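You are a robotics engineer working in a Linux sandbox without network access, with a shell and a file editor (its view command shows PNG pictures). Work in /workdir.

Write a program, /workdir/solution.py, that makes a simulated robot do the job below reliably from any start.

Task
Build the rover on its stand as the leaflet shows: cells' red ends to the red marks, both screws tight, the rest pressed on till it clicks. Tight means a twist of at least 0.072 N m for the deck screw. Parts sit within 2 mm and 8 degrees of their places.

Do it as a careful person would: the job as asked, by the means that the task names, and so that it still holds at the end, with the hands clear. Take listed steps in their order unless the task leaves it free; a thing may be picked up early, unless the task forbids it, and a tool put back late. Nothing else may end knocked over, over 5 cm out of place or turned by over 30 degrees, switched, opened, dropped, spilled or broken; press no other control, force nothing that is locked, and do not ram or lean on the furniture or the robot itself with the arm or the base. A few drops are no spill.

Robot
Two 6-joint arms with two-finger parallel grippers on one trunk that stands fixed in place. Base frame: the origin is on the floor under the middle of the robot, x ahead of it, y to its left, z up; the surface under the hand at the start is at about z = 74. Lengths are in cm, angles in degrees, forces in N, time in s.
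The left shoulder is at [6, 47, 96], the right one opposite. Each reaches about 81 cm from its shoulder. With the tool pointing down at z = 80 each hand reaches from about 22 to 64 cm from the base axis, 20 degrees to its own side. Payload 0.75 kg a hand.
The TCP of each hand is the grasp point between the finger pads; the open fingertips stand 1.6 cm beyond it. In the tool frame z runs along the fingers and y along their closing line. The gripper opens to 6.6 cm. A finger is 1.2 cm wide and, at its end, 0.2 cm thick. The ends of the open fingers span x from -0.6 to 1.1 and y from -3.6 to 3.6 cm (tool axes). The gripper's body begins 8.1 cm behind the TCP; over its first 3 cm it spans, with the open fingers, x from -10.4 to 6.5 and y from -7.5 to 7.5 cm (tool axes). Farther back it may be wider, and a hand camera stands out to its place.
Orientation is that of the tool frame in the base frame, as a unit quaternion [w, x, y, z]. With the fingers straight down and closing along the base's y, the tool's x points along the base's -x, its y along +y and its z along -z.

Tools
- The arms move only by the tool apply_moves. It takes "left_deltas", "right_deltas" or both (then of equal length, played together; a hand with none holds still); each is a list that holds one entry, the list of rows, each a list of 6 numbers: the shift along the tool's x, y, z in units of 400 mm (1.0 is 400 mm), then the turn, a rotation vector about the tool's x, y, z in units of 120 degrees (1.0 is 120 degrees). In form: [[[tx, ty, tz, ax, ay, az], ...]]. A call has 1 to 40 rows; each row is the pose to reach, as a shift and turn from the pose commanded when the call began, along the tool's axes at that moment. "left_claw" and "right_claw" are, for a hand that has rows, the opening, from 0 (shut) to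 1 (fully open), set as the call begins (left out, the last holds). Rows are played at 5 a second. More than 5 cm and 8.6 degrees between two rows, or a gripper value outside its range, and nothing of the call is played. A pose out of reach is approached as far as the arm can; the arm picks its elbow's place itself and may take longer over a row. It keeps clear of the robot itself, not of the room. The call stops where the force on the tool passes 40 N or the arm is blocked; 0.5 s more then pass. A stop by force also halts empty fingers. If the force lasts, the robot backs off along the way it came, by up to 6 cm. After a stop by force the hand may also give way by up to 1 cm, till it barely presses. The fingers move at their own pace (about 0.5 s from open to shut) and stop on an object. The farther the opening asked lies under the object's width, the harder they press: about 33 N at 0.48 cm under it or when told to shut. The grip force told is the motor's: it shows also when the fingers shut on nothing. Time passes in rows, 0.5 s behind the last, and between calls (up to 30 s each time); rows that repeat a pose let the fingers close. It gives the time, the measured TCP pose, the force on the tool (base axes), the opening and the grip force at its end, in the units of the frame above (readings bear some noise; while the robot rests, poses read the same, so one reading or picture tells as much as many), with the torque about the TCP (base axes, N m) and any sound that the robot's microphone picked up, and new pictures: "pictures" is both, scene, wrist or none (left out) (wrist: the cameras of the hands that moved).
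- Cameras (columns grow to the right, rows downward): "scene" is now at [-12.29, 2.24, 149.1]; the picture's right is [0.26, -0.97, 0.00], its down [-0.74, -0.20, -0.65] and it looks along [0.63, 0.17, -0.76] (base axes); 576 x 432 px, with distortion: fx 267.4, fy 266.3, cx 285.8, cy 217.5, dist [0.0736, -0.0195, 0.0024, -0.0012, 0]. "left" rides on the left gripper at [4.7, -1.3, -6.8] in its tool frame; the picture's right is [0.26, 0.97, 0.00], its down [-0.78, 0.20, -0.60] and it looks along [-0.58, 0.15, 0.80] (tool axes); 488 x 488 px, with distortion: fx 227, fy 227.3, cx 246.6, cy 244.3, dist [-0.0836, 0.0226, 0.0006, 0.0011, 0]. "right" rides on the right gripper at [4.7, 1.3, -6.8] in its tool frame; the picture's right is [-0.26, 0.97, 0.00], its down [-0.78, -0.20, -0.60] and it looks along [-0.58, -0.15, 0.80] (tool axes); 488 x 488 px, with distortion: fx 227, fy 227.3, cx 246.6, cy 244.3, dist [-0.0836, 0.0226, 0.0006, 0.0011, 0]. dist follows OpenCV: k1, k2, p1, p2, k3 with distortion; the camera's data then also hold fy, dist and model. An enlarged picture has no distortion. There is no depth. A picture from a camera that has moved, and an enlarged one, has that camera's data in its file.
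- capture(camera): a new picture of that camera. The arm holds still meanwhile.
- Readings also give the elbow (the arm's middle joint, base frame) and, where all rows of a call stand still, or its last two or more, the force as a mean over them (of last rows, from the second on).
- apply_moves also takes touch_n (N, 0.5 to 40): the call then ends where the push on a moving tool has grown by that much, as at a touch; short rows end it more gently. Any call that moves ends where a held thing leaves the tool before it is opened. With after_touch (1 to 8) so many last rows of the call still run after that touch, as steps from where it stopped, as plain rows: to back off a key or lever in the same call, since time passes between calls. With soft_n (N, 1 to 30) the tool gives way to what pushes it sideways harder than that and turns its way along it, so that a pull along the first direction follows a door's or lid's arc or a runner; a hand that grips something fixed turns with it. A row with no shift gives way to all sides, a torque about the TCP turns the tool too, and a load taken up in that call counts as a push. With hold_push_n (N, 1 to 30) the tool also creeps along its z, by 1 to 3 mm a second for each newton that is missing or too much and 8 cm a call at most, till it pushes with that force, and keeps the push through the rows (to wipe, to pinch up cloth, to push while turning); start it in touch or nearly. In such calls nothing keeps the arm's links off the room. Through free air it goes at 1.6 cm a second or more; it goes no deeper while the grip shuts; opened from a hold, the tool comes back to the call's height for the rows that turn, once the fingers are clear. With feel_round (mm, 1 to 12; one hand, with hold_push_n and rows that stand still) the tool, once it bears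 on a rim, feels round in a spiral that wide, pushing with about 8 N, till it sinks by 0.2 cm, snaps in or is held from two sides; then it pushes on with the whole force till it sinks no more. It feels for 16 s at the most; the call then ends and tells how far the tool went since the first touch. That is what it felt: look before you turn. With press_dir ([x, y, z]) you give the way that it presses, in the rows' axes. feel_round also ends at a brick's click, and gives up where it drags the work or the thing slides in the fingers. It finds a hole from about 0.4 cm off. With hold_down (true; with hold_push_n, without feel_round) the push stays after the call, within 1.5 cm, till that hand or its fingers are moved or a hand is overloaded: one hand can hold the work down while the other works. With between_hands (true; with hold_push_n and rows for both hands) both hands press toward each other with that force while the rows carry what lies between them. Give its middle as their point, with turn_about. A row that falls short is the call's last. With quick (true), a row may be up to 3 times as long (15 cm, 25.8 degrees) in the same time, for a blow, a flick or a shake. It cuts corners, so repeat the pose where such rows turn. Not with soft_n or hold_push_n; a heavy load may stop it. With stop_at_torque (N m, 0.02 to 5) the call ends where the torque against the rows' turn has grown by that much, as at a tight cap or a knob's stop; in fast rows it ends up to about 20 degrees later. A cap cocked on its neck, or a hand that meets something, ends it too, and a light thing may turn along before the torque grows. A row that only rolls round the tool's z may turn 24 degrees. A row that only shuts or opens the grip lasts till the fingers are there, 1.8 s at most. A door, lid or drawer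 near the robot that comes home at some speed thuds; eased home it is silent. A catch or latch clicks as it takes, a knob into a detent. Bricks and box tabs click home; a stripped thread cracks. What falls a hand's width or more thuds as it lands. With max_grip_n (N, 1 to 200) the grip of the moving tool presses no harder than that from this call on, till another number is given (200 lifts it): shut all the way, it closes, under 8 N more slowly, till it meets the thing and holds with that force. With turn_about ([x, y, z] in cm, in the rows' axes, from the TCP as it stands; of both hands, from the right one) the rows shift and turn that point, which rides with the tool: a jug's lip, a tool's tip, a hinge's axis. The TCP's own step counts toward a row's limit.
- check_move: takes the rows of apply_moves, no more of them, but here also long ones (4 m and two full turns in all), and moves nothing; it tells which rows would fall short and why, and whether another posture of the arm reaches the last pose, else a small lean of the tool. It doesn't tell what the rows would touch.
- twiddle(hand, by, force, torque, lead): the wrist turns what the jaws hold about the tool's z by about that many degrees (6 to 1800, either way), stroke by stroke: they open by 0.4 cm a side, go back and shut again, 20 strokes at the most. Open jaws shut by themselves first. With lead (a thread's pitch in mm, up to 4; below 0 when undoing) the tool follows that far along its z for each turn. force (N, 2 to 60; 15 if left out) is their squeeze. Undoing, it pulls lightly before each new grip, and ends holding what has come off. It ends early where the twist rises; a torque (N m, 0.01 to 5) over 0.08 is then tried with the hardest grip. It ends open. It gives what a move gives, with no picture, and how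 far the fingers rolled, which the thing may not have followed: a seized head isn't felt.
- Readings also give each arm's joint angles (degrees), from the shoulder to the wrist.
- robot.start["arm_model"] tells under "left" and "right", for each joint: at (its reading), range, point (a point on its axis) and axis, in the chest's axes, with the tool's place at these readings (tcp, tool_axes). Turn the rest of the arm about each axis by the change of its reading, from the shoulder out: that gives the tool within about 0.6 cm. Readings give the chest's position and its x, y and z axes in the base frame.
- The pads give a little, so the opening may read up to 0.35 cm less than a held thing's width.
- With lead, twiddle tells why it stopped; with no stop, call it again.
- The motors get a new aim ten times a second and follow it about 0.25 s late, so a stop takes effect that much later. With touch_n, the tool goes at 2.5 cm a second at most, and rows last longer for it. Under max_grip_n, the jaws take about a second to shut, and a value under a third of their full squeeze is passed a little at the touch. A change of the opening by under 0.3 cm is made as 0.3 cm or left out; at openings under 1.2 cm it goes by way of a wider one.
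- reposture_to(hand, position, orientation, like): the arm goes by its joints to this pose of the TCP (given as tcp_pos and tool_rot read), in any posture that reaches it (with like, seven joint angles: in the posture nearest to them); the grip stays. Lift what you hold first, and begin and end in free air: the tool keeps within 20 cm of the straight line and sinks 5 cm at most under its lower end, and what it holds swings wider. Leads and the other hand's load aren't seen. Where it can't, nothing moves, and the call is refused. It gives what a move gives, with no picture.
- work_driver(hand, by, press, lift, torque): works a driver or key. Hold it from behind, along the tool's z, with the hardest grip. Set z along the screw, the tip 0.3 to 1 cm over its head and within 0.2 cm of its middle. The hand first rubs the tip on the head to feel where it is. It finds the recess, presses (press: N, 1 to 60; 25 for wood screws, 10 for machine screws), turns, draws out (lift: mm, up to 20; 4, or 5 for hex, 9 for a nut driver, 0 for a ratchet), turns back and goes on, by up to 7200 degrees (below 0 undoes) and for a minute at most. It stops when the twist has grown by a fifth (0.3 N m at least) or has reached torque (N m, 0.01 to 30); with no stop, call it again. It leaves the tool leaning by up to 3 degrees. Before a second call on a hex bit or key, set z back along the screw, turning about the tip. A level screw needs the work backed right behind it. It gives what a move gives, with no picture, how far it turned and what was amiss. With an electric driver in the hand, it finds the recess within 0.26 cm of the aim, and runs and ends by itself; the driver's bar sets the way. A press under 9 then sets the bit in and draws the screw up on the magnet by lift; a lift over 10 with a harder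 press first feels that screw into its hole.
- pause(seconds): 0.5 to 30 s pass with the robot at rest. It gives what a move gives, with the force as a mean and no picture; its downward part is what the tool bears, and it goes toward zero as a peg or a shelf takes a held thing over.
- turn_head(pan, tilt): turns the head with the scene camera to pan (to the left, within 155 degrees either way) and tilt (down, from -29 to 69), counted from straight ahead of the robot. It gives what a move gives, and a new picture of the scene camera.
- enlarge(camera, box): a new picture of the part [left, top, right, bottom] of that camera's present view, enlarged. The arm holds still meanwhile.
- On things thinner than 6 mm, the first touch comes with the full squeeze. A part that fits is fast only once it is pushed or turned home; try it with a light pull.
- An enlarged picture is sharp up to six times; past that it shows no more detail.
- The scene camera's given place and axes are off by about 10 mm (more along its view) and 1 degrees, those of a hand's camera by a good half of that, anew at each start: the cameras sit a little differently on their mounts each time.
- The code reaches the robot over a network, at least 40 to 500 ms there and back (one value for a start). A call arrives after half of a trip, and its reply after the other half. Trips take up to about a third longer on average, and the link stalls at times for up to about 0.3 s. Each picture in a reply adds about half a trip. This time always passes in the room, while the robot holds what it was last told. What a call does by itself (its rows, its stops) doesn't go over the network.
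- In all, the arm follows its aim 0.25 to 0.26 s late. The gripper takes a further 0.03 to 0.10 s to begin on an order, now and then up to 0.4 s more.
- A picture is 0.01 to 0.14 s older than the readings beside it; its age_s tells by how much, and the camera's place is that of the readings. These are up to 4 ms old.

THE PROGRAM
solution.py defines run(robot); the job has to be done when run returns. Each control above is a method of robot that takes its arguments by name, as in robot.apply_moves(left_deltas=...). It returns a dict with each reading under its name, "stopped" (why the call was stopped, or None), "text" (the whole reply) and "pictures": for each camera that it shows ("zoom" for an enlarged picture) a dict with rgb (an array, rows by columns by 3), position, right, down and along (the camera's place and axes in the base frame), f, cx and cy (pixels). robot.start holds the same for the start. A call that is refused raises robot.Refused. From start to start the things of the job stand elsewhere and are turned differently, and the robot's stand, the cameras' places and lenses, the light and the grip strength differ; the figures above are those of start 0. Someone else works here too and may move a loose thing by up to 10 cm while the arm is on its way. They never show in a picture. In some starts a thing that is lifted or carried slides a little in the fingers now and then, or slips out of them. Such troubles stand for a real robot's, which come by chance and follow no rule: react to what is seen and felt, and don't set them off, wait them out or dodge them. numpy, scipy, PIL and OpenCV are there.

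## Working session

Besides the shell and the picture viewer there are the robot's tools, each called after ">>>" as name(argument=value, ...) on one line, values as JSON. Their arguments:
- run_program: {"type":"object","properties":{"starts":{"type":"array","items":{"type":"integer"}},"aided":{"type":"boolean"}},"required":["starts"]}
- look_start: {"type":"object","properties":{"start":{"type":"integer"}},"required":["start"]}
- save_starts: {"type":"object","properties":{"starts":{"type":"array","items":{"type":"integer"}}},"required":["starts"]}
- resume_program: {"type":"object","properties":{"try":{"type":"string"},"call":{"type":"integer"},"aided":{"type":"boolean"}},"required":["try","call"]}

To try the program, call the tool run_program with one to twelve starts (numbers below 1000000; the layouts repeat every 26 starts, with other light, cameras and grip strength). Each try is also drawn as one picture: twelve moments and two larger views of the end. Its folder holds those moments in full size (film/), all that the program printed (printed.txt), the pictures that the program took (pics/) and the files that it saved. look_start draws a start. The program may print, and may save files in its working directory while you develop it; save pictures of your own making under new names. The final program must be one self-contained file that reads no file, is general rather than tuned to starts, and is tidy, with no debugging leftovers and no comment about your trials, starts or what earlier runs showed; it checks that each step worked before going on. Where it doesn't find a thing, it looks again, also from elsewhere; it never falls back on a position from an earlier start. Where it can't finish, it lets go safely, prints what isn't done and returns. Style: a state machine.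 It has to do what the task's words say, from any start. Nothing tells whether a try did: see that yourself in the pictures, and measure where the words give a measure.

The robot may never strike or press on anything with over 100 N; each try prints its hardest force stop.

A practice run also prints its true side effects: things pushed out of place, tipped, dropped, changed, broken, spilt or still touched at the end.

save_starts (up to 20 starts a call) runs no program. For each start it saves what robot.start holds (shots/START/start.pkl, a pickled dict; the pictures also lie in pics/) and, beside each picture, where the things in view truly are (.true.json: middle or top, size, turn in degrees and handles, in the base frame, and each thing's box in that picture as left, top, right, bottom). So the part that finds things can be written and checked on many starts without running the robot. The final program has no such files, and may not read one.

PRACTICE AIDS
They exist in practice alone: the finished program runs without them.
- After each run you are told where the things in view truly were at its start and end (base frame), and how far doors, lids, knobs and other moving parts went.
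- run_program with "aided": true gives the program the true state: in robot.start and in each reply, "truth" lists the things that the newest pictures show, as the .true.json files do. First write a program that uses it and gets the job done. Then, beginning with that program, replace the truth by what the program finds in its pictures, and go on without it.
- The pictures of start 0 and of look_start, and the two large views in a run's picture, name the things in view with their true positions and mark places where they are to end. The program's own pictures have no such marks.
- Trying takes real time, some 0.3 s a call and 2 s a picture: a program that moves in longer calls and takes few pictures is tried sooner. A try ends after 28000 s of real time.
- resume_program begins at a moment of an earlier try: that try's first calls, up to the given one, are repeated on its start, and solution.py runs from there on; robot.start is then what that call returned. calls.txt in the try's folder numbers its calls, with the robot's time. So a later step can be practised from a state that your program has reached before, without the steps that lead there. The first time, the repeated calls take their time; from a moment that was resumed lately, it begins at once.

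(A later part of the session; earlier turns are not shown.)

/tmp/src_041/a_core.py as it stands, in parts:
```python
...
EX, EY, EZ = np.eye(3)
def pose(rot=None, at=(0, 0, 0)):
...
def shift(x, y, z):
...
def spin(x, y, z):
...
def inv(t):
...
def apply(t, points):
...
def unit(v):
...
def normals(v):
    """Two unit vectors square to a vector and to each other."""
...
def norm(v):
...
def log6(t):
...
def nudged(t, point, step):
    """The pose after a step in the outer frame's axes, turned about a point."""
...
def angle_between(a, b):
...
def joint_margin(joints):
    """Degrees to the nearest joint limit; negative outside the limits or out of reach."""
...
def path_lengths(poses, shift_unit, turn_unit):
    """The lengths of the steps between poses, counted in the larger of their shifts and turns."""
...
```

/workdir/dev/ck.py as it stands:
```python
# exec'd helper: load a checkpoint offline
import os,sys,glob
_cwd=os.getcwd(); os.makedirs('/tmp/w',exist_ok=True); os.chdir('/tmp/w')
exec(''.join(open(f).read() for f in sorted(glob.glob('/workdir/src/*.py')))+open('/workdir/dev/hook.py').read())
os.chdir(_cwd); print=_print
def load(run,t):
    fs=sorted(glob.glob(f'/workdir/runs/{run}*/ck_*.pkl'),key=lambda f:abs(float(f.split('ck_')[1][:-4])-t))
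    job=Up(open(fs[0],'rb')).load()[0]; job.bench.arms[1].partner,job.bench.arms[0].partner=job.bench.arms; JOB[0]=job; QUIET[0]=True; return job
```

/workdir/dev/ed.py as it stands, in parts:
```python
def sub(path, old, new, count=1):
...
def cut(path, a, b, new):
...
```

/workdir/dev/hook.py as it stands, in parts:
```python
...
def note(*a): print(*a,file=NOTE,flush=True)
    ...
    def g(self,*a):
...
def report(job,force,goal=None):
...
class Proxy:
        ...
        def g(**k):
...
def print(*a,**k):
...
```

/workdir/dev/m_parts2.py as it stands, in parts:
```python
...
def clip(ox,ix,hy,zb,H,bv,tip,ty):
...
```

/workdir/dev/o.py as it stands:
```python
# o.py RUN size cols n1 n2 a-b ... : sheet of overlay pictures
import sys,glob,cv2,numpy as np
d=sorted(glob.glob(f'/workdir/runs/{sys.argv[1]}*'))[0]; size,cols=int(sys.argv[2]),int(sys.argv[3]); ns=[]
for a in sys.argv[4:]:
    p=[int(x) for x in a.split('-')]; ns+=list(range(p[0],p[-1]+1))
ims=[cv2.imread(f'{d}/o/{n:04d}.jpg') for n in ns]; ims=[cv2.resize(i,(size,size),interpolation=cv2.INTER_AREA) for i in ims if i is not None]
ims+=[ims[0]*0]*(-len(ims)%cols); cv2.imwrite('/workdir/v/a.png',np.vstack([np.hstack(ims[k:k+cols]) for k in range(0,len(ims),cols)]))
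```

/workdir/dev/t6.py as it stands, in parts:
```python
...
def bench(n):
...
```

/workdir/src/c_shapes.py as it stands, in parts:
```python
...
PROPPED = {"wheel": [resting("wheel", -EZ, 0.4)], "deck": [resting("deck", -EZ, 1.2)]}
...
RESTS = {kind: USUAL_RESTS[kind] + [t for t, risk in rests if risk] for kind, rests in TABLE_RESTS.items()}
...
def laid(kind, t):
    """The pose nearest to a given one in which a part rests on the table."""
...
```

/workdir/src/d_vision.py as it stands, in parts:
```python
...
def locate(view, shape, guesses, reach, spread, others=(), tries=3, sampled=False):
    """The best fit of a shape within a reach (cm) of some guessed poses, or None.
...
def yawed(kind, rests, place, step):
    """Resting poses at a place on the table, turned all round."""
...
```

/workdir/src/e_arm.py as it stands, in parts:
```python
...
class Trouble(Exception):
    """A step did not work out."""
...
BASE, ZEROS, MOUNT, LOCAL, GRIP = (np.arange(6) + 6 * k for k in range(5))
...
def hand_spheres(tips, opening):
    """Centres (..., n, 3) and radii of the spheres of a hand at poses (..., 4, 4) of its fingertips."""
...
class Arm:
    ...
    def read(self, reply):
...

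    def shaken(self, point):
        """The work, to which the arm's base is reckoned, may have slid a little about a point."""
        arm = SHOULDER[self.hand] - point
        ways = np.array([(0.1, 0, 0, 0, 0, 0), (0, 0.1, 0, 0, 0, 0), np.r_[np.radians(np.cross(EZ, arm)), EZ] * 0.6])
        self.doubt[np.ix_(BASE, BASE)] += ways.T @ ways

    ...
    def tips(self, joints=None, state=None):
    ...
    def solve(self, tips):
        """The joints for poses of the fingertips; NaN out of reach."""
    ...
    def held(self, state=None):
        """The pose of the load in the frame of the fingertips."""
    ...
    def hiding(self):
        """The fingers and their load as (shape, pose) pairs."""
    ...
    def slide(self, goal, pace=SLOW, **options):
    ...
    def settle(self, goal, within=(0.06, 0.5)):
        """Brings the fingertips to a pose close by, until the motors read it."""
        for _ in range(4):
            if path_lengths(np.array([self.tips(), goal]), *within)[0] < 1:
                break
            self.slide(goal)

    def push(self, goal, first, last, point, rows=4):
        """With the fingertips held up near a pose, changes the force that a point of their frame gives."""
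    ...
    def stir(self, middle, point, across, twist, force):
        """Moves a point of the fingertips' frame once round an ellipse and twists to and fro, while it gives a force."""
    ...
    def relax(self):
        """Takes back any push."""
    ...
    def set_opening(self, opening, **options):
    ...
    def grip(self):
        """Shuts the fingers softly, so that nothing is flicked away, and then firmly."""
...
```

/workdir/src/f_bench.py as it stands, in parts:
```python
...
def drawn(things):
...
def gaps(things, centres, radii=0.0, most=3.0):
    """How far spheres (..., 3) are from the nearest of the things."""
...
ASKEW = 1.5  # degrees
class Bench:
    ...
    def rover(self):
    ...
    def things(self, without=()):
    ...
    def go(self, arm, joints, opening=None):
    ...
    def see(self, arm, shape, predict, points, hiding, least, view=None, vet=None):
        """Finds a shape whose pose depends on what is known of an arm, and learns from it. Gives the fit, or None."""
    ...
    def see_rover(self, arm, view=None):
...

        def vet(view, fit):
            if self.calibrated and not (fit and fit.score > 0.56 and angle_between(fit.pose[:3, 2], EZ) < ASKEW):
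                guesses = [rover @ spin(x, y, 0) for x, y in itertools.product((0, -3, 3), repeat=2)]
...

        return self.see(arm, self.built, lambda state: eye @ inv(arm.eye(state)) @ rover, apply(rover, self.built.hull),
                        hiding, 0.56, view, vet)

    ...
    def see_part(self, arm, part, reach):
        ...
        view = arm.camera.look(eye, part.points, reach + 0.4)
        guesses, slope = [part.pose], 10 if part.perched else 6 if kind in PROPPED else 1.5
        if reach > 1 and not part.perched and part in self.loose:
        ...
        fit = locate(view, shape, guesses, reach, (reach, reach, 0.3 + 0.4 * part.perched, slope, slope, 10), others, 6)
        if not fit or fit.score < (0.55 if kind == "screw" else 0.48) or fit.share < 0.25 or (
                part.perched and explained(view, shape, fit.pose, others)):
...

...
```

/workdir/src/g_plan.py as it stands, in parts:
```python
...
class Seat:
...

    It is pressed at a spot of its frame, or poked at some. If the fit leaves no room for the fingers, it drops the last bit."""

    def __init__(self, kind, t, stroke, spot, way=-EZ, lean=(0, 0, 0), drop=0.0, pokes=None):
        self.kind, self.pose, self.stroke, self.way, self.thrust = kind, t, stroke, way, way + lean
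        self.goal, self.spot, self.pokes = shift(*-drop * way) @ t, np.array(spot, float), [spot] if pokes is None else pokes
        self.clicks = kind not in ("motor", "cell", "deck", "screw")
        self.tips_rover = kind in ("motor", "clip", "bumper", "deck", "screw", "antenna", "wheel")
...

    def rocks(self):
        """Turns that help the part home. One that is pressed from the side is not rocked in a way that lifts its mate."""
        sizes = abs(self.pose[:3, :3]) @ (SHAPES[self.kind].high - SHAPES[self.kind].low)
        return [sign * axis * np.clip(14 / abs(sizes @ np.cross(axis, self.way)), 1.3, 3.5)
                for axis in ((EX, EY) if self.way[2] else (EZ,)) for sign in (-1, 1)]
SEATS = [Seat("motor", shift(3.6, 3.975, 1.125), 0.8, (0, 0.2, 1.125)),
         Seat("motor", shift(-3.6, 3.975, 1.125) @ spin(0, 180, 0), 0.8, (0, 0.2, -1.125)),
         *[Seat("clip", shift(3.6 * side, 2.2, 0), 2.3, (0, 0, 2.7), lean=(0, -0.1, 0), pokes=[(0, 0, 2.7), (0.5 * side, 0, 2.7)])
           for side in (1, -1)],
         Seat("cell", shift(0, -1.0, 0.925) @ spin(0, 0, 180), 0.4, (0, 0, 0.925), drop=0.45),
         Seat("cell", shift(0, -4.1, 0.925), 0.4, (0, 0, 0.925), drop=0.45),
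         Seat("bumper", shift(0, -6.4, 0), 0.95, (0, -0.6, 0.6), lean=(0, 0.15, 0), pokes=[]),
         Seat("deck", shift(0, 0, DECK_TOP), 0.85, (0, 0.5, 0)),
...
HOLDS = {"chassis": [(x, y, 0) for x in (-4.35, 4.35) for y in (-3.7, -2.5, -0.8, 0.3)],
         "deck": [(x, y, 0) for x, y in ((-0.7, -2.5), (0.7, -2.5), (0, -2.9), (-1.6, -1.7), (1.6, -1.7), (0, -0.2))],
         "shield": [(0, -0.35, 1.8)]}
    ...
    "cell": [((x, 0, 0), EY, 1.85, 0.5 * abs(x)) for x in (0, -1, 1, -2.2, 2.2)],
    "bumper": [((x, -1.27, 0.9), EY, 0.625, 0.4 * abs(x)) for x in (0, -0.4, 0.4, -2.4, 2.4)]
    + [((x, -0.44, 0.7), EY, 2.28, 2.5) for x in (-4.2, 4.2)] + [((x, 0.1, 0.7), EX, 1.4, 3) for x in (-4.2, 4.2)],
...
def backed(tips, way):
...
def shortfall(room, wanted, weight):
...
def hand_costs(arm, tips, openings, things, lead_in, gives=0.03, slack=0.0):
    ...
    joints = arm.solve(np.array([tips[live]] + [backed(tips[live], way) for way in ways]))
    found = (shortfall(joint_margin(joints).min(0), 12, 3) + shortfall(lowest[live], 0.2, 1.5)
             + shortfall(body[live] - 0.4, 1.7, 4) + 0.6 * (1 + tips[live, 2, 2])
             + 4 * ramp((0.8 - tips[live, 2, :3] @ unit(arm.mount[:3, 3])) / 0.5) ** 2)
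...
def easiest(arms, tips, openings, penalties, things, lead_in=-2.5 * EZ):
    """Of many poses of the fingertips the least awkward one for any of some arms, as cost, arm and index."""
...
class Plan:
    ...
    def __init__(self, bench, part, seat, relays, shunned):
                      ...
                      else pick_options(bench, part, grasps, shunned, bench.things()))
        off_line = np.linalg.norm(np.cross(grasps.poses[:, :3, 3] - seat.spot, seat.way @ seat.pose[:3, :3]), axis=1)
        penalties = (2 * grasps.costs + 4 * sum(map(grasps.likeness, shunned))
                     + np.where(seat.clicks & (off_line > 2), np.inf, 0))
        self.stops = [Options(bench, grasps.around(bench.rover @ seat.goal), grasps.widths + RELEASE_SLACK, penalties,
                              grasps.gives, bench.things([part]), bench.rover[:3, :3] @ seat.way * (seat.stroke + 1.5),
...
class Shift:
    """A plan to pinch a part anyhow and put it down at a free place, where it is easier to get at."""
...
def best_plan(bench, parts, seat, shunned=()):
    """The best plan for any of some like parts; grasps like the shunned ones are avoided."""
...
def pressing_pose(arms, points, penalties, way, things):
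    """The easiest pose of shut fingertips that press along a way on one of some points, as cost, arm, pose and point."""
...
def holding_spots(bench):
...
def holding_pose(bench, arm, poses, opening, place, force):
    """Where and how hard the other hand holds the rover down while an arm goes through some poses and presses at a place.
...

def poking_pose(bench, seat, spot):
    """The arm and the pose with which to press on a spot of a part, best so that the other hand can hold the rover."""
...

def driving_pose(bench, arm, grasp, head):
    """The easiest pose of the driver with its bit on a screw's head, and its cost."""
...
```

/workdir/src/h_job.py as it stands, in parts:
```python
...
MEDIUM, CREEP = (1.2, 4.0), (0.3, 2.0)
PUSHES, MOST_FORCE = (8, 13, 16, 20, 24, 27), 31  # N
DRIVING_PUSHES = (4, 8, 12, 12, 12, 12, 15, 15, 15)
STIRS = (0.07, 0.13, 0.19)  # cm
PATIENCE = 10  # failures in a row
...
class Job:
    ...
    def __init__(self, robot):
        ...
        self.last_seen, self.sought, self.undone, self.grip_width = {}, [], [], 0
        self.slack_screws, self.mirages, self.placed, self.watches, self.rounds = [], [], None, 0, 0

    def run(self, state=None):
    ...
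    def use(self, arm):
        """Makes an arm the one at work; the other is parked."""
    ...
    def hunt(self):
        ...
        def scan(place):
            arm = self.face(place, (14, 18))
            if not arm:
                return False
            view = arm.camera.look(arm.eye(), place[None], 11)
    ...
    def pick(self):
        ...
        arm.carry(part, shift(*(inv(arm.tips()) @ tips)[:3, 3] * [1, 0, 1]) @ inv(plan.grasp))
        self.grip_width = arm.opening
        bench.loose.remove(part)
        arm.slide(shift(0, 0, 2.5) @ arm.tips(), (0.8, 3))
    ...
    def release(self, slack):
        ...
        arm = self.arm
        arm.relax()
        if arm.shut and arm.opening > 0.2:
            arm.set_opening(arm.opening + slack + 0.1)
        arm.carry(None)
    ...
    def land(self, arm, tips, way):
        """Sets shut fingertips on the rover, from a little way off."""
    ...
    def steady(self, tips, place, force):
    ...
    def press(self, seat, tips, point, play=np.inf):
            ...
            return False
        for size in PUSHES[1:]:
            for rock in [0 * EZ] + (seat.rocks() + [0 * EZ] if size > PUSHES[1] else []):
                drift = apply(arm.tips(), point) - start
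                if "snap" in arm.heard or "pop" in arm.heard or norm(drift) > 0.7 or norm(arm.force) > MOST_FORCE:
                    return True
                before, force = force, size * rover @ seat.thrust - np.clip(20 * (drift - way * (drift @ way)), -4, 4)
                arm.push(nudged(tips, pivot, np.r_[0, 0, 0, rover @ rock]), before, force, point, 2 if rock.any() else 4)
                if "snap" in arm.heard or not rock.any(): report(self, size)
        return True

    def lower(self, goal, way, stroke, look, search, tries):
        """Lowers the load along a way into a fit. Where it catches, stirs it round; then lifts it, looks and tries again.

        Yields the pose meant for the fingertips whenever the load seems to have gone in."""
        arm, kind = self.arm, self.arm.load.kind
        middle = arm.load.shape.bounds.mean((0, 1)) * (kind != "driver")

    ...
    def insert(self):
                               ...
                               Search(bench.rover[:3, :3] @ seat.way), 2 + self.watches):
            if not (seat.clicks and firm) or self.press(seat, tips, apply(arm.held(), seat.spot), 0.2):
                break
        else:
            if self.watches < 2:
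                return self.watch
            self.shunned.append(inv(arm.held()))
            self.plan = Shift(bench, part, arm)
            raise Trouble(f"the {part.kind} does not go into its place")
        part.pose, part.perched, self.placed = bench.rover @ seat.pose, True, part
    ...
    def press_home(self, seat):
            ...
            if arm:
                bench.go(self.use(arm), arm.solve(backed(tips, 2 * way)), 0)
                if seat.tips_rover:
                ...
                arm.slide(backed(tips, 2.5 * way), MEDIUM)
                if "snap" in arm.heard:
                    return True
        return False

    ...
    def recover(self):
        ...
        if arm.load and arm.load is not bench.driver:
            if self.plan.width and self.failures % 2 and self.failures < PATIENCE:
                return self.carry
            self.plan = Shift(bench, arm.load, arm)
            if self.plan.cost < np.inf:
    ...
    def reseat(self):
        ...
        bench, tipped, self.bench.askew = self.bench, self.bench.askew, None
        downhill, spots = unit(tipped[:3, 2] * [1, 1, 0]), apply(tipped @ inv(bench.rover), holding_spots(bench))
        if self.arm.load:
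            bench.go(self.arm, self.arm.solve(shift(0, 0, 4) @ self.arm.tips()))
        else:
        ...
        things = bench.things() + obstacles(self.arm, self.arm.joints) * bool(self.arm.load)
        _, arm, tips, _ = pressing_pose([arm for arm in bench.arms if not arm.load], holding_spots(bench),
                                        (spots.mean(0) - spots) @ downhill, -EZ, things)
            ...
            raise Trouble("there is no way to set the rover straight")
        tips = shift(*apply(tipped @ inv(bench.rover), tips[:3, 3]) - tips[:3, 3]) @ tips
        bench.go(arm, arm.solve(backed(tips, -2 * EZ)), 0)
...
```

```bash
cd /workdir; cat > /tmp/e2.py <<'E'
exec(open('/workdir/dev/ed.py').read())
G='src/g_plan.py'; H='src/h_job.py'; F='src/f_bench.py'; A='src/e_arm.py'
sub(G,'''    found = (shortfall(joint_margin(joints).min(0), 12, 3) + shortfall(lowest[live], 0.2, 1.5)
''','''    margin = joint_margin(joints).min(0)
    found = (shortfall(margin, 12, 3) + shortfall(margin, 4, 8) + shortfall(lowest[live], 0.2, 1.5)
''')
sub(A,'''        for _ in range(4):
            if path_lengths(np.array([self.tips(), goal]), *within)[0] < 1:
                break
''','''        for tried in range(4):
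            if path_lengths(np.array([self.tips(), goal]), *within)[0] < 1:
                break
            if tried > 1 and norm((self.tips() - goal)[:3, 3]) > 0.5:
                self.in_step = False
                raise Trouble(f"something blocks the {self.hand} arm")
''')
sub(A,'''    def shaken(self, point):
        """The work, to which the arm's base is reckoned, may have slid a little about a point."""''','''    def shaken(self, point, far=1.0):
        """The work, to which the arm's base is reckoned, may have slid about a point; by how far, in mm."""''')
sub(A,'self.doubt[np.ix_(BASE, BASE)] += ways.T @ ways','self.doubt[np.ix_(BASE, BASE)] += far ** 2 * ways.T @ ways')
cut(F,'''            if self.calibrated and not (fit''','''        return self.see(arm, self.built''','''            if not self.calibrated or (fit and fit.score > 0.56 and angle_between(fit.pose[:3, 2], EZ) < ASKEW):
                return
            for reach, yaws in ((0.8, [0]), (2.4, (0, -5, 5, -10, 10))):
                guesses = [rover @ spin(x, y, z) for z, x, y in itertools.product(yaws, (0, -3, 3), (0, -3, 3))]
                fit = locate(view, self.built, guesses, reach, (0.4 * reach,) * 2 + (0.4, 4, 4, 2 * reach), hiding, 6, True)
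                if fit and fit.score > 0.6 and fit.share > 0.2:
                    if angle_between(fit.pose[:3, 2], EZ) > ASKEW:
                        self.askew = fit.pose
                        raise Trouble("the rover sits askew on its stand")
                    return arm.shaken(rover[:3, 3], 3 * reach)

''')
cut(F,'''        guesses, slope = [part.pose]''','''        if not fit or fit.score < (0.55 if''','''        guesses, toppled, slope = [part.pose], [], 10 if part.perched else 6 if kind in PROPPED else 1.5
        if reach > 1 and not part.perched and part in self.loose:
            for t in yawed(kind, RESTS[kind], part.centre, 10 if shape.radius > 4 else 15):
                (guesses if angle_between(t[2, :3], laid(kind, part.pose)[2, :3]) < 5 else toppled).append(t)
        others, spread = arm.hiding() + drawn(self.things([part])), (reach, reach, 0.3 + 0.4 * part.perched, slope, slope, 10)
        fit, rival = (some and locate(view, shape, some, reach, spread, others, 6) for some in (guesses, toppled))
        fit = rival if rival and (not fit or rival.score > fit.score + 0.05) else fit
''')
cut(H,'''        for size in PUSHES[1:]:''','''    def lower(self''','''        for size in PUSHES[1:]:
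            size = size if norm(arm.force) < MOST_FORCE - 5 else min(size, force @ way)
            for rock in [0 * EZ] + (seat.rocks(size) + [0 * EZ] if size > PUSHES[1] else []):
                drift = apply(arm.tips(), point) - start
                if "snap" in arm.heard or "pop" in arm.heard or norm(drift) > 0.7 or norm(arm.force) > MOST_FORCE:
                    return True
                before, force = force, size * rover @ seat.thrust - np.clip(20 * (drift - way * (drift @ way)), -4, 4)
                arm.push(nudged(tips, pivot, np.r_[0, 0, 0, rover @ rock]), before, force, point, 2 if rock.any() else 4)
                if "snap" in arm.heard or not rock.any(): report(self, size)
            if size > PUSHES[1] and way[2] and "snap" not in arm.heard and norm(arm.force) < MOST_FORCE:
                arm.stir(shift(*way * ((apply(arm.tips(), point) - pivot) @ way)) @ tips, point, STIRS[0] * normals(way), way,
                         0.7 * force)
                report(self, 'stir')
        return True

''')
sub(H,'(8, 13, 16, 20, 24, 27), 31  # N','(8, 13, 16, 20, 24, 27), 35  # N')
sub(G,'''    def rocks(self):
        """Turns that help the part home.''','''    def rocks(self, force):
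        """Turns that help the part home.''')
sub(G,'np.clip(14 / abs(sizes @ np.cross(axis, self.way)), 1.3, 3.5)','np.clip(14 / abs(sizes @ np.cross(axis, self.way)), 1.3, force / 4.5)')
sub(H,'''            if not (seat.clicks and firm) or self.press(seat, tips, apply(arm.held(), seat.spot), 0.2):
                break
''','''            if not (seat.clicks and firm):
                break
            if self.press(seat, tips, apply(arm.held(), seat.spot), 0.2) and (seat.pokes or "snap" in arm.heard):
                break
''')
sub(H,'''            self.shunned.append(inv(arm.held()))
            self.plan = Shift(bench, part, arm)
            raise Trouble(f"the {part.kind} does not go into its place")''','''            self.retries = 0
            raise Trouble(f"the {part.kind} does not go into its place")''')
sub(H,'''            if self.plan.width and self.failures % 2 and self.failures < PATIENCE:
                return self.carry
''','''            self.retries -= 1
            if self.plan.width and self.retries >= 0 and self.failures < PATIENCE:
                return self.carry
            self.shunned.append(inv(arm.held()))
''')
sub(H,'''        self.grip_width = arm.opening
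        bench.loose''','''        self.grip_width, self.retries = arm.opening, 1
        bench.loose''')
sub(H,'''        self.slack_screws, self.mirages, self.placed, self.watches, self.rounds = [], [], None, 0, 0
''','''        self.slack_screws, self.mirages, self.placed = [], [], None
        self.watches, self.rounds, self.retries = 0, 0, 0
''')
cut(H,'''        downhill, spots = unit(tipped''','''        if self.arm.load:
            bench.go(self.arm''','''        self.retries += 1
        homes = holding_spots(bench)
        downhill, spots = unit(tipped[:3, 2] * [1, 1, 0]), apply(tipped @ inv(bench.rover), homes)
        ways = (homes - spots) * [1, 1, 0] + 0.35 * downhill
''')
cut(H,'''        _, arm, tips, _ = pressing_pose([arm for arm in bench.arms if not arm.load]''','''        if not arm:
            raise Trouble("there is no way to set''','''        _, arm, tips, best = pressing_pose([arm for arm in bench.arms if not arm.load], homes,
                                           0.3 * (spots.mean(0) - spots) @ downhill - 3 * np.linalg.norm(ways, axis=1), -EZ, things)
''')
cut(H,'''        tips = shift(*apply(tipped @ inv(bench.rover), tips''','''        arm.relax()
        arm.slide(shift(0, 0, 2) @ arm.tips(), MEDIUM)
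        self.look''','''        tips = shift(*spots[best] - homes[best]) @ tips
        bench.go(arm, arm.solve(backed(tips, -2 * EZ)), 0)
        arm.settle(backed(tips, -0.8 * EZ), (0.1, 1))
        arm.slide(tips, CREEP, free=False)
        arm.push(tips, 0 * EZ, -8 * EZ, np.zeros(3))
        for share in np.linspace(0, 1, int(norm(ways[best]) / 0.3) + 2)[1:]:
            arm.push(shift(*share * ways[best]) @ tips, -8 * EZ, 3 * unit(ways[best]) - 8 * EZ, np.zeros(3))
            note('  drag', (arm.tips() - tips)[:3, 3], ways[best], downhill, apply(inv(bench.rover), tips[:3, 3]), log6(inv(bench.rover) @ tipped))
''')
E
python3 /tmp/e2.py; sed -i 's/N=\[1\]/N=[2]/' dev/e20.py; dev/mk.sh hook e20
```

```text
2988 solution.py
```

>>> resume_program(try="043_start3", call=380)

```text
start 3: the program ran to its end; ended at 1924 s after 372 calls; force stops 1, the hardest at 40 N; side effects: none; picture: runs/044_start3/film.png
truly, at the start (base frame, cm): gear motor middle [35.0, -3.4, 75.1], turned 161.0 degrees; gear motor middle [35.8, -15.5, 75.1], turned -177.0 degrees; battery cell middle [35.3, 15.3, 74.9], turned -166.0 degrees; battery cell middle [63.8, 29.5, 74.9], turned 37.0 degrees; rover deck middle [48.9, -27.1, 75.7], turned -90.0 degrees; motor clip middle [54.9, 25.3, 74.6], turned -140.0 degrees; motor clip middle [44.9, -18.6, 74.6], turned 54.0 degrees; front bumper middle [54.4, 16.6, 74.8], turned 31.0 degrees; deck screw middle [35.3, -32.8, 74.4], turned -46.0 degrees; deck screw middle [31.1, -21.3, 74.3], turned -120.0 degrees; rover controller middle [36.6, 28.5, 74.8], turned 150.0 degrees; motor shield middle [48.0, 31.0, 74.9], turned -137.0 degrees; sonar sensor middle [64.9, 16.5, 74.7], turned 67.0 degrees; lamp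 dome middle [51.6, -14.9, 74.6], turned -34.0 degrees; lamp dome middle [47.8, -37.7, 74.6], turned 23.0 degrees; rover antenna middle [61.5, 1.4, 74.8], turned -41.0 degrees
truly, at the end (base frame, cm): gear motor middle [51.3, -1.7, 77.9], turned -180.0 degrees; gear motor middle [51.3, -10.3, 77.9], turned 180.0 degrees; battery cell middle [46.4, -6.0, 77.7], turned 90.0 degrees; battery cell middle [43.2, -6.0, 77.7], turned -90.0 degrees; rover deck middle [47.6, -6.0, 80.8], turned -90.0 degrees; motor clip middle [49.5, -2.4, 78.2], turned 90.0 degrees; motor clip middle [49.5, -9.6, 78.2], turned 90.0 degrees; front bumper middle [40.5, -6.0, 77.6], turned -90.0 degrees; rover controller middle [36.6, 28.5, 74.8], turned 150.0 degrees; motor shield middle [48.0, 31.0, 74.9], turned -137.0 degrees; sonar sensor middle [64.9, 16.5, 74.7], turned 67.0 degrees; lamp dome middle [51.6, -14.9, 74.6], turned -34.0 degrees; lamp dome middle [47.8, -37.7, 74.6], turned 23.0 degrees; rover antenna middle [28.7, -6.0, 74.3], turned -42.0 degrees; rover wheel middle [50.7, 4.0, 77.0], turned -174.0 degrees; rover wheel middle [59.3, -17.0, 77.0], turned -167.0 degrees
insert: the rover sits askew on its stand
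insert: the bumper does not go into its place
```

```bash
cd /workdir; grep -v "^   #" runs/044_start3/notes.txt | cut -c1-200 | head -90
```

```text
resumed /workdir/runs/043_start3/ck_1060.0.pkl 1060.5 [array([ 0.  ,  0.02, -0.01]), array([ 0.01, -0.01,  0.01])]
CK call 380
choose t0 w54 bumper
pick t0 w60 bumper right cost 9.8 direct True bumper tilt 0>0 w0.625 at [35.  2. 75.]
carry t1092 w69 bumper
insert t1100 w74 bumper
  !! Trouble('the rover sits askew on its stand')
recover t1100 w77 bumper
reseat t1106 w79 bumper
  drag [ 0.03  0.14 -0.2 ] [ 1.04 -1.43  0.  ] [ 0.56 -0.83  0.  ] [-5.09 -1.59  0.94] [-1.26 -0.34  0.39 -1.55  2.56  7.02]
  drag [ 0.2  -0.1  -0.21] [ 1.04 -1.43  0.  ] [ 0.56 -0.83  0.  ] [-5.09 -1.59  0.94] [-1.26 -0.34  0.39 -1.55  2.56  7.02]
  drag [ 0.45 -0.39 -0.2 ] [ 1.04 -1.43  0.  ] [ 0.56 -0.83  0.  ] [-5.09 -1.59  0.94] [-1.26 -0.34  0.39 -1.55  2.56  7.02]
  drag [ 0.62 -0.64 -0.16] [ 1.04 -1.43  0.  ] [ 0.56 -0.83  0.  ] [-5.09 -1.59  0.94] [-1.26 -0.34  0.39 -1.55  2.56  7.02]
  drag [ 0.75 -0.87 -0.23] [ 1.04 -1.43  0.  ] [ 0.56 -0.83  0.  ] [-5.09 -1.59  0.94] [-1.26 -0.34  0.39 -1.55  2.56  7.02]
  drag [ 0.86 -0.93 -0.61] [ 1.04 -1.43  0.  ] [ 0.56 -0.83  0.  ] [-5.09 -1.59  0.94] [-1.26 -0.34  0.39 -1.55  2.56  7.02]
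recover t1142 w97 bumper
carry t1150 w100 bumper
insert t1153 w104 bumper
  hold 19 [-3.97 -0.86  0.32] 40
 R aim [0 0 0]: m [ -2   3 132] 0.2 F [ 9  9 -4]  #16
 R 0.5: m [-7  2 70] 0.3 F [1 3 8]  #16
 R 0: m [ 2 -5  2] 0.2 F [-4 -4  6]  #16
 R 8: m [ -1  -5 -12] 0.2 F [-7 -6 12]  #16
 R 13: m [ -3  -4 -16] 0.3 F [ 3  8 23]  #16
 R 16: m [ -2  -4 -14] 0.4 F [-4 -2 21]  #16
 R 16: m [ -1   0 -18] 1.1 F [-5 -1 20]  #16
 R stir: m [ -1  -3 -17] 0.6 F [-13 -13  17]  #16
 R 20: m [ -2   0 -18] 0.5 F [ 4  8 31]  #16
 R 20: m [ -2  -3 -17] 1.2 F [-5 -3 26]  #16
 R stir: m [ -2  -3 -17] 0.8 F [-12 -12  19]  #16
 R 24: m [ -2  -3 -18] 0.8 F [ 3 10 37]  #16
 R aim [0 0 0]: m [  1   0 122] 0.0 F [-3 -3  0]  #17
 R 0.5: m [-2  1 62] 0.3 F [2 2 3]  #17
 R 0: m [-13  11  51] 0.6 F [-7 -8 11]  #17
 R stir0.07: m [-1 -2 13] 0.2 F [-3 -5  3]  #17
 R 0: m [ -2   0 -10] 0.3 F [0 0 7]  #17
 R 8: m [ -2   0 -11] 0.2 F [ 0  3 13]  #17
 R 13: m [ -3   2 -12] 0.3 F [ 3  7 20]  #17
 R 16: m [ -3   2 -13] 0.3 F [-1  3 24]  #17
 R 16: m [ -3   3 -15] 0.8 F [-6 -4 17]  #17
 R stir: m [ -3   4 -15] 0.6 F [-10 -11  17]  #17
 R 20: m [ -4   4 -15] 0.4 F [ 0  5 27]  #17
 R 20: m [ -4   5 -14] 1.0 F [-2  0 24]  #17
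 R stir: m [ -4   4 -14] 0.5 F [ -9 -10  18]  #17
 R 24: m [ -5   6 -16] 0.5 F [ 5 11 34]  #17
watch t1301 w184 bumper
  watch 1 [ 0.07 -0.01  0.03 -0.23 -1.08  0.21] [-0.86  0.15  0.48]
  watch 2 [-0.14  0.04  0.1  -0.14  0.27  0.01] [-0.83 -0.23  0.51]
insert t1331 w200 bumper
  hold 19 [-3.97 -0.86  0.32] 40
 R aim [0 0 0]: m [ -2   1 127] 0.5 F [-6 -8  2]  #30
 R 0.5: m [-7  1 70] 0.3 F [2 2 3]  #30
 R 0: m [-6 -1 23] 0.3 F [ 0 -1  9]  #30
 R 8: m [-7  1 22] 0.5 F [-3  1 16]  #30
 R aim [0 0 0]: m [ 16 -10 109] 0.3 F [3 4 2]  #31
 R 0.5: m [-2 -1 48] 0.3 F [ -9 -10   2]  #31
 R 0: m [-3  0 23] 0.2 F [-1 -2 11]  #31
 R 8: m [-5  0 22] 0.1 F [-3  1 19]  #31
 R aim [0 0 0]: m [ -2  -3 122] 0.2 F [-4 -6  1]  #32
 R 0.5: m [-1 -3 47] 0.3 F [0 1 3]  #32
 R 0: m [-3  0 22] 0.1 F [ 2  3 12]  #32
 R 8: m [-5  0 21] 0.2 F [-5 -3 18]  #32
watch t1411 w243 bumper
  watch 1 [-0.08 -0.02 -0.02  0.    0.26 -0.36] [-0.86  0.15  0.48]
  watch 2 [ 0.11 -0.01 -0.07  0.15 -0.16  0.24] [-0.62  0.6   0.51]
insert t1440 w260 bumper
  hold 19 [-3.97 -0.86  0.32] 40
 R aim [0 0 0]: m [  4  -5 126] 0.2 F [ 9 10 -4]  #43
 R 0.5: m [ 3 -5 59] 0.4 F [1 3 4]  #43
 R 0: m [ 2 -2 13] 0.3 F [ 4  7 14]  #43
 R 8: m [ 1 -2 14] 0.3 F [-1  1 17]  #43
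 R 13: m [ 0 -1 12] 0.3 F [ 2  4 24]  #43
 R 16: m [ 0  0 12] 0.4 F [-5 -2 26]  #43
 R 16: m [ 0  3 11] 0.7 F [-7 -6 21]  #43
 R stir: m [ 2  3 11] 0.4 F [-10 -10  16]  #43
 R 20: m [ 1  3 10] 0.3 F [-2  2 31]  #43
 R 20: m [-2  4 11] 0.7 F [-5 -2 26]  #43
 R stir: m [ 1  5 11] 0.2 F [-9 -8 19]  #43
 R 24: m [0 4 8] 0.4 F [ 3  8 38]  #43
 R aim [0 0 0]: m [ -1   3 133] 0.2 F [-6 -9  1]  #44
 R 0.5: m [ 0  2 67] 0.1 F [-7 -8  6]  #44
 R 0: m [-4  1 65] 0.2 F [-3 -3 16]  #44
 R stir0.07: m [ 4 -5 28] 0.4 F [-8 -9  1]  #44
 R 0: m [ 1 -1 13] 0.1 F [ 3  3 12]  #44
 R 8: m [ 0 -1 12] 0.1 F [-4 -3 15]  #44
 R 13: m [ 1 -1 12] 0.2 F [-3  0 21]  #44
 R 16: m [ 1  0 11] 0.2 F [-9 -8 23]  #44
 R 16: m [1 2 9] 0.7 F [-5 -2 22]  #44
 R stir: m [ 3  1 11] 0.3 F [ -9 -10  15]  #44
 R 20: m [0 2 9] 0.4 F [-7 -5 29]  #44
```

```bash
cd /workdir; grep -v "^   #" runs/044_start3/notes.txt | sed -n '91,200p' | grep -v "R stir\|R 0.5\|R 16\|R 13" | cut -c1-150; grep "^   #.*bumper" runs/044_start3/notes.txt | cut -c1-90 | head -40 | awk '{printf "%s %s %s; ", $1,$3,$4}'
```

```text
 R 20: m [0 1 9] 0.7 F [-9 -7 25]  #44
 R 24: m [-2  2  7] 0.4 F [ 1  7 39]  #44
 R aim [0 0 0]: m [  1   2 125] 0.2 F [ 9 11 -4]  #45
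 R 0: m [ 4 -5 12] 0.3 F [ 3  4 12]  #45
 R 8: m [ 4 -5 13] 0.3 F [-5 -3 14]  #45
 R 20: m [ 3 -3 10] 0.5 F [-3  1 29]  #45
 R 20: m [2 0 9] 0.7 F [-7 -7 24]  #45
 R 24: m [1 0 7] 0.2 F [ 1  6 38]  #45
 R aim [12  4  0]: m [ 12   1 124] 0.2 F [-7 -8  1]  #46
 R 0: m [ 6 -4 14] 0.1 F [ 0  0 10]  #46
 R 8: m [ 5 -3 13] 0.1 F [-5 -5 17]  #46
 R 20: m [4 2 9] 0.4 F [ 3  9 33]  #46
  !! Trouble('the bumper does not go into its place')
recover t1698 w413 bumper
set_down t1711 w419 bumper
CK call 676
choose t1726 w424 bumper
pick t1726 w431 bumper right cost 12.5 direct True bumper tilt 10>10 w0.625 at [35.  2. 75.]
carry t1755 w440 bumper
insert t1759 w443 bumper
  hold 19 [-3.97 -0.86  0.32] 40
 R aim [0 0 0]: m [  1   0 115] 0.2 F [-6 -8  2]  #56
 R 0: m [ 2  2 12] 0.2 F [ 1  1 10]  #56
 R 8: m [ 2  3 10] 0.2 F [ 1  3 14]  #56
   > 710 apply_moves heard: snap
CK call 716
choose t1829 w483 deck
pick t1829 w486 deck right cost 1.9 direct True deck tilt 19>0 w5.79 at [ 51. -29.  76.]
carry t1850 w495 deck
insert t1856 w499 deck
  hold 10 [-4.31 -3.25  0.22] 60
 R aim [0 0 0]: m [  2   3 110] 0.1 F [0 0 1]  #65
 R 0.4: m [-2  3 80] 0.2 F [ 7  5 11]  #65
 R 0.4: m [  3 -10  46] 0.3 F [ 9  8 -4]  #65
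 R 0: m [  1 -14   2] 0.1 F [-1 -1  4]  #65
check t1911 w533 deck
  check (np.float64(0.84), array([ 0.01, -0.03, -0.04,  0.24,  0.38,  0.02]))
#1 0.69 sh0.87; #2 0.81 sh0.88; #3 0.86 sh0.53; #4 0.82 sh0.54; #10 0.76 sh0.49; #11 0.76 sh0.49; #12 0.76 sh0.53; #13 0.75 sh0.53; #19 0.75 sh0.52; #20 0.75 sh0.52; #23 0.82 sh0.60; #26 0.77 sh0.56; #27 0.78 sh0.55; #34 0.85 sh0.51; #37 0.82 sh0.61; #40 0.79 sh0.69; #47 0.87 sh0.88; #48 0.87 sh0.87; #49 0.59 sh0.98; #50 0.50 sh0.97; #51 0.89 sh0.60; #52 0.76 sh0.57; #53 0.77 sh0.57; 
```

```bash
cd /workdir; python3 dev/o.py 044_start3 330 4 1-4 13 16 19 22 23 25 26 28
```

```text
(no output)
```

View /workdir/v/a.png

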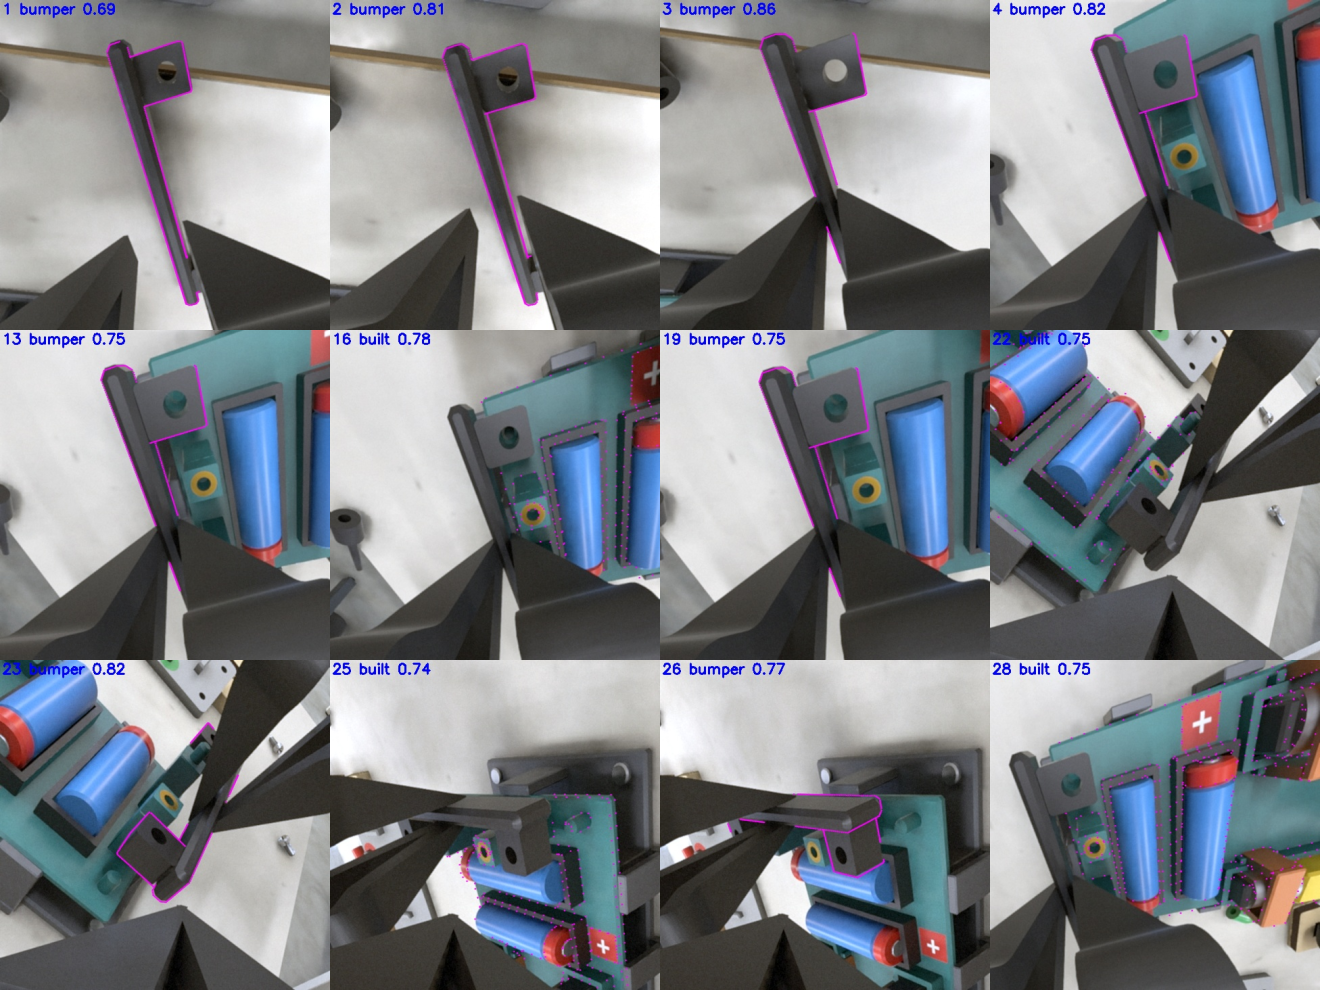

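```bash
cd /workdir; grep -n "^SCREW_HOLES\|^DECK_TOP" src/*.py; cat > dev/t42.py <<'E'
exec(open('/workdir/dev/ck.py').read())
for run,t in [(a.split(':')[0],float(a.split(':')[1])) for a in sys.argv[1:]]:
    j=load(run,t); b=j.bench; seat=j.todo[0]
    p=best_plan(b,[q for q in b.loose if q.kind==seat.kind],seat,j.shunned)
    tips=p.goal@p.grasp; way=b.rover[:3,:3]@seat.way
    print(run,seat.kind,p.arm.hand,round(p.cost,1),p.direct,'grasp',p.grasp[:3,3],'z',p.grasp[:3,2],'x',p.grasp[:3,0])
    for d in (0,.15,.3,.45):
        c,r=hand_spheres(shift(*d*way)@tips,p.width); g=gaps(b.fitted,c,r); k=g.argmin(); print('  ',d,g.min().round(2),apply(inv(b.rover),c[k]),r[k])
E
python3 dev/t42.py 044_start3:1060 044_start3:1726 042_start2:900 042_start2:1065 042_start2:1331
```

```text
src/c_shapes.py:9:SCREW_HOLES, SCREW_RISE = ((-1.8, -6.2), (1.1, 6.7)), 0.47  # how far a screw stands out before it is driven
044_start3 bumper right 12.5 True grasp [-0.28 -1.27  0.75] z [-0.17  0.   -0.98] x [ 0.98  0.   -0.17]
   0 0.07 [-1.18 -6.23  3.14] 0.0
   0.15 0.07 [-1.18 -6.23  2.99] 0.0
   0.3 0.01 [ 1.31 -5.87  3.21] 0.0
   0.45 -0.05 [ 1.31 -5.87  3.06] 0.0
044_start3 bumper right 12.5 True grasp [-0.28 -1.27  0.75] z [-0.17  0.   -0.98] x [ 0.98  0.   -0.17]
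   0 0.07 [-1.18 -6.23  3.14] 0.0
   0.15 0.07 [-1.18 -6.23  2.99] 0.0
   0.3 0.01 [ 1.31 -5.87  3.21] 0.0
   0.45 -0.05 [ 1.31 -5.87  3.06] 0.0
042_start2 bumper left 15.8 True grasp [ 0.19 -1.27  0.66] z [ 0.17  0.   -0.98] x [-0.98  0.   -0.17]
   0 0.15 [-1.11 -6.23  2.66] 0.0
   0.15 0.07 [-1.4  -5.87  3.28] 0.0
   0.3 -0.07 [-1.4  -5.87  3.13] 0.0
   0.45 -0.14 [-1.4  -5.87  2.98] 0.0
042_start2 bumper left 10.7 True grasp [ 0.19 -1.27  0.66] z [ 0.17  0.   -0.98] x [-0.98  0.   -0.17]
   0 0.15 [-1.11 -6.23  2.66] 0.0
   0.15 0.07 [-1.4  -5.87  3.28] 0.0
   0.3 -0.07 [-1.4  -5.87  3.13] 0.0
   0.45 -0.14 [-1.4  -5.87  2.98] 0.0
042_start2 bumper left 12.1 True grasp [-0.28 -1.27  0.75] z [-0.17  0.   -0.98] x [ 0.98  0.   -0.17]
   0 0.07 [-1.18 -6.23  3.14] 0.0
   0.15 0.07 [-1.18 -6.23  2.99] 0.0
   0.3 0.01 [ 1.31 -5.87  3.21] 0.0
   0.45 -0.05 [ 1.31 -5.87  3.06] 0.0
```

```bash
cd /workdir; cat > /tmp/e3.py <<'E'
exec(open('/workdir/dev/ed.py').read())
G='src/g_plan.py'; H='src/h_job.py'; F='src/f_bench.py'; A='src/e_arm.py'
sub(G,'''    It is pressed at a spot of its frame, or poked at some. If the fit leaves no room for the fingers, it drops the last bit."""

    def __init__(self, kind, t, stroke, spot, way=-EZ, lean=(0, 0, 0), drop=0.0, pokes=None):
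''','''    It is pressed at a spot of its frame, or poked at some; with a span, the fingers open that far and grip it there anew.
    If the fit leaves no room for the fingers, the part drops the last bit."""

    def __init__(self, kind, t, stroke, spot, way=-EZ, lean=(0, 0, 0), drop=0.0, pokes=None, span=0):
''')
sub(G,'''np.array(spot, float), [spot] if pokes is None else pokes
''','''np.array(spot, float), pokes or [spot]
        self.span = span
''')
sub(G,'lean=(0, 0.15, 0), pokes=[]),','lean=(0, 0.15, 0), span=1.4),')
cut(G,'''    "bumper": [((x, -1.27''','''    "deck": [(''','''    "bumper": [((x, -1.27, 1.2), EY, 0.625, 1) for x in (-0.17, 0.17, -2.4, 2.4)]
    + [((x, -0.44, 0.7), EY, 2.28, 0) for x in (-4.2, 4.2)] + [((x, 0.1, 0.7), EX, 1.4, 0.7) for x in (-4.2, 4.2)],
''')
cut(G,'''        off_line = np''','''        self.stops = [Options''','''        penalties = 2 * grasps.costs + 4 * sum(map(grasps.likeness, shunned))
''')
cut(G,'def poking_pose(','def driving_pose','''def clamping_poses(bench, arm, seat):
    """Poses in which an arm grips the middle of the bumper's bar, one finger midway between the posts, as cost and pose."""
    things, tilts = [thing for thing in bench.things() if thing.kind != seat.kind], np.arange(-5, 16, 2.5)
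    for yaw in (0, 180):
        tips = np.array([bench.rover @ seat.pose @ shift(0, -1.27, 3.2) @ spin(0, 0, yaw) @ spin(0, 180 - tilt, 0)
                         @ shift(0.19, 0, 2.2) for tilt in tilts])
        cost, _, best = easiest([arm], tips, seat.span, abs(tilts - 5) / 5, things)
        yield cost, tips[best or 0]


def poking_pose(bench, seat, spot):
    """The arm and the pose with which to press on a spot of a part, best so that the other hand can hold the rover."""
    found, way = [], bench.rover[:3, :3] @ seat.way
    for arm in bench.arms:
        for cost, tips in clamping_poses(bench, arm, seat) if seat.span else [
                pressing_pose([arm], [spot], [0], way, bench.things())[::2]]:
            if cost < np.inf:
                unheld = seat.tips_rover and holding_pose(bench, arm, [tips], seat.span, spot, seat.burden)[0] is None
                found.append((cost + 14 * unheld + bench.random.random(), arm, tips))
    return min(found, key=lambda option: option[0], default=(0, None, None))[1:]


''')
sub(H,'''            if not (seat.clicks and firm):
                break
            if self.press(seat, tips, apply(arm.held(), seat.spot), 0.2) and (seat.pokes or "snap" in arm.heard):
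                break
''','''            if seat.span or not (seat.clicks and firm) or self.press(seat, tips, apply(arm.held(), seat.spot), 0.2):
                break
''')
cut(H,'''                bench.go(self.use(arm), arm.solve(backed(tips, 2 * way)), 0)''','''                if "snap" in arm.heard:
                    return True
        return False''','''                bench.go(self.use(arm), arm.solve(backed(tips, 2 * way)), seat.span)
                if seat.tips_rover:
                    self.steady(tips, spot, seat.burden)
                arm.heard = ""
                self.land(arm, backed(tips, 0.15 * way) if seat.span else tips, way)
                if seat.span:
                    arm.settle(backed(tips, 0.15 * way), (0.045, 0.5))
                    arm.grip()
                self.poking = tips
                self.press(seat, tips, apply(inv(tips), spot))
                arm.relax()
                arm.set_opening(seat.span)
                arm.slide(backed(tips, 2.5 * way), MEDIUM)
''')
cut(H,'''        for size in PUSHES[1:]:''','''    def lower(self''','''        felt = 0
        for size in PUSHES[1:]:
            size = size if felt < MOST_FORCE - 5 else force @ way
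            for rock in [0 * EZ] + (seat.rocks(size) + [0 * EZ] if size > PUSHES[1] else []):
                drift, felt = apply(arm.tips(), point) - start, max(felt, norm(arm.force))
                if "snap" in arm.heard or "pop" in arm.heard or norm(drift) > 0.7 or felt > MOST_FORCE:
                    return True
                before, force = force, size * rover @ seat.thrust - np.clip(20 * (drift - way * (drift @ way)), -4, 4)
                arm.push(nudged(tips, pivot, np.r_[0, 0, 0, rover @ rock]), before, force, point, 2 if rock.any() else 4)
                if "snap" in arm.heard or not rock.any(): report(self, size)
            felt = max(felt, norm(arm.force))
        return True

''')
E
python3 /tmp/e3.py; sed -i 's/N=\[2\]/N=[1]/' dev/e20.py; dev/mk.sh hook e20; cat > dev/t43.py <<'E'
exec(open('/workdir/dev/ck.py').read())
for run,t in [('044_start3',1060),('041_start2',900),('041_start0',800),('041_start1',950)]:
    j=load(run,t); b=j.bench; seat=SEATS[6]
    for arm in b.arms:
        for c,tips in clamping_poses(b,arm,seat):
            l=inv(b.rover)@tips
            print(run,j.todo[0].kind,arm.hand,round(c,1),l[:3,3],l[:3,2],[gaps([q for q in b.fitted if q.kind!='bumper'],*hand_spheres(shift(0,0,-d)@tips,.625)).min().round(2) for d in (0,.3)], c<99 and holding_pose(b,arm,[tips],1.4,apply(b.rover@seat.pose,seat.spot),seat.burden)[1])
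E
python3 dev/t43.py
```

```text
2999 solution.py
044_start3 bumper left 6.7 [ 0.29 -7.67  1.01] [ 0.22 -0.   -0.98] [np.float64(0.16), np.float64(0.16)] 18.599807773374913
044_start3 bumper left inf [ 0.38 -7.67  1.02] [ 0.09 -0.   -1.  ] [np.float64(0.15), np.float64(0.14)] False
044_start3 bumper right 4.1 [ 0.   -7.67  0.99] [ 0.09  0.   -1.  ] [np.float64(0.14), np.float64(0.14)] 18.599807773374913
044_start3 bumper right 4.1 [-0.   -7.67  0.99] [-0.09  0.   -1.  ] [np.float64(0.14), np.float64(0.14)] 18.599807773374913
041_start2 bumper left 4.1 [ 0.   -7.67  0.99] [ 0.09  0.   -1.  ] [np.float64(0.14), np.float64(0.14)] 18.599807773374877
041_start2 bumper left 4.1 [-0.   -7.67  0.99] [-0.09  0.   -1.  ] [np.float64(0.14), np.float64(0.14)] 18.599807773374877
041_start2 bumper right 10.3 [-0.38 -7.67  1.02] [-0.09 -0.   -1.  ] [np.float64(0.15), np.float64(0.14)] 18.599807773374902
041_start2 bumper right 5.9 [-0.1  -7.67  0.99] [-0.13  0.   -0.99] [np.float64(0.15), np.float64(0.15)] 18.599807773374902
041_start0 deck left 4.1 [ 0.   -7.67  0.99] [ 0.09 -0.   -1.  ] [np.float64(0.14), np.float64(0.14)] 18.59980777337496
041_start0 deck left 4.1 [-0.   -7.67  0.99] [-0.09  0.   -1.  ] [np.float64(0.14), np.float64(0.14)] 18.59980777337496
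041_start0 deck right inf [-0.38 -7.67  1.02] [-0.09 -0.   -1.  ] [np.float64(0.15), np.float64(0.14)] False
041_start0 deck right inf [ 0.38 -7.67  1.02] [ 0.09 -0.   -1.  ] [np.float64(0.15), np.float64(0.14)] False
041_start1 deck left 7.4 [ 0.39 -7.67  1.03] [ 0.26  0.   -0.97] [np.float64(0.17), np.float64(0.14)] 18.59980777337494
041_start1 deck left inf [ 0.38 -7.67  1.02] [ 0.09 -0.   -1.  ] [np.float64(0.15), np.float64(0.14)] False
041_start1 deck right 4.1 [ 0.   -7.67  0.99] [ 0.09 -0.   -1.  ] [np.float64(0.14), np.float64(0.14)] 18.59980777337494
041_start1 deck right 4.1 [-0.   -7.67  0.99] [-0.09  0.   -1.  ] [np.float64(0.14), np.float64(0.14)] 18.59980777337494
```

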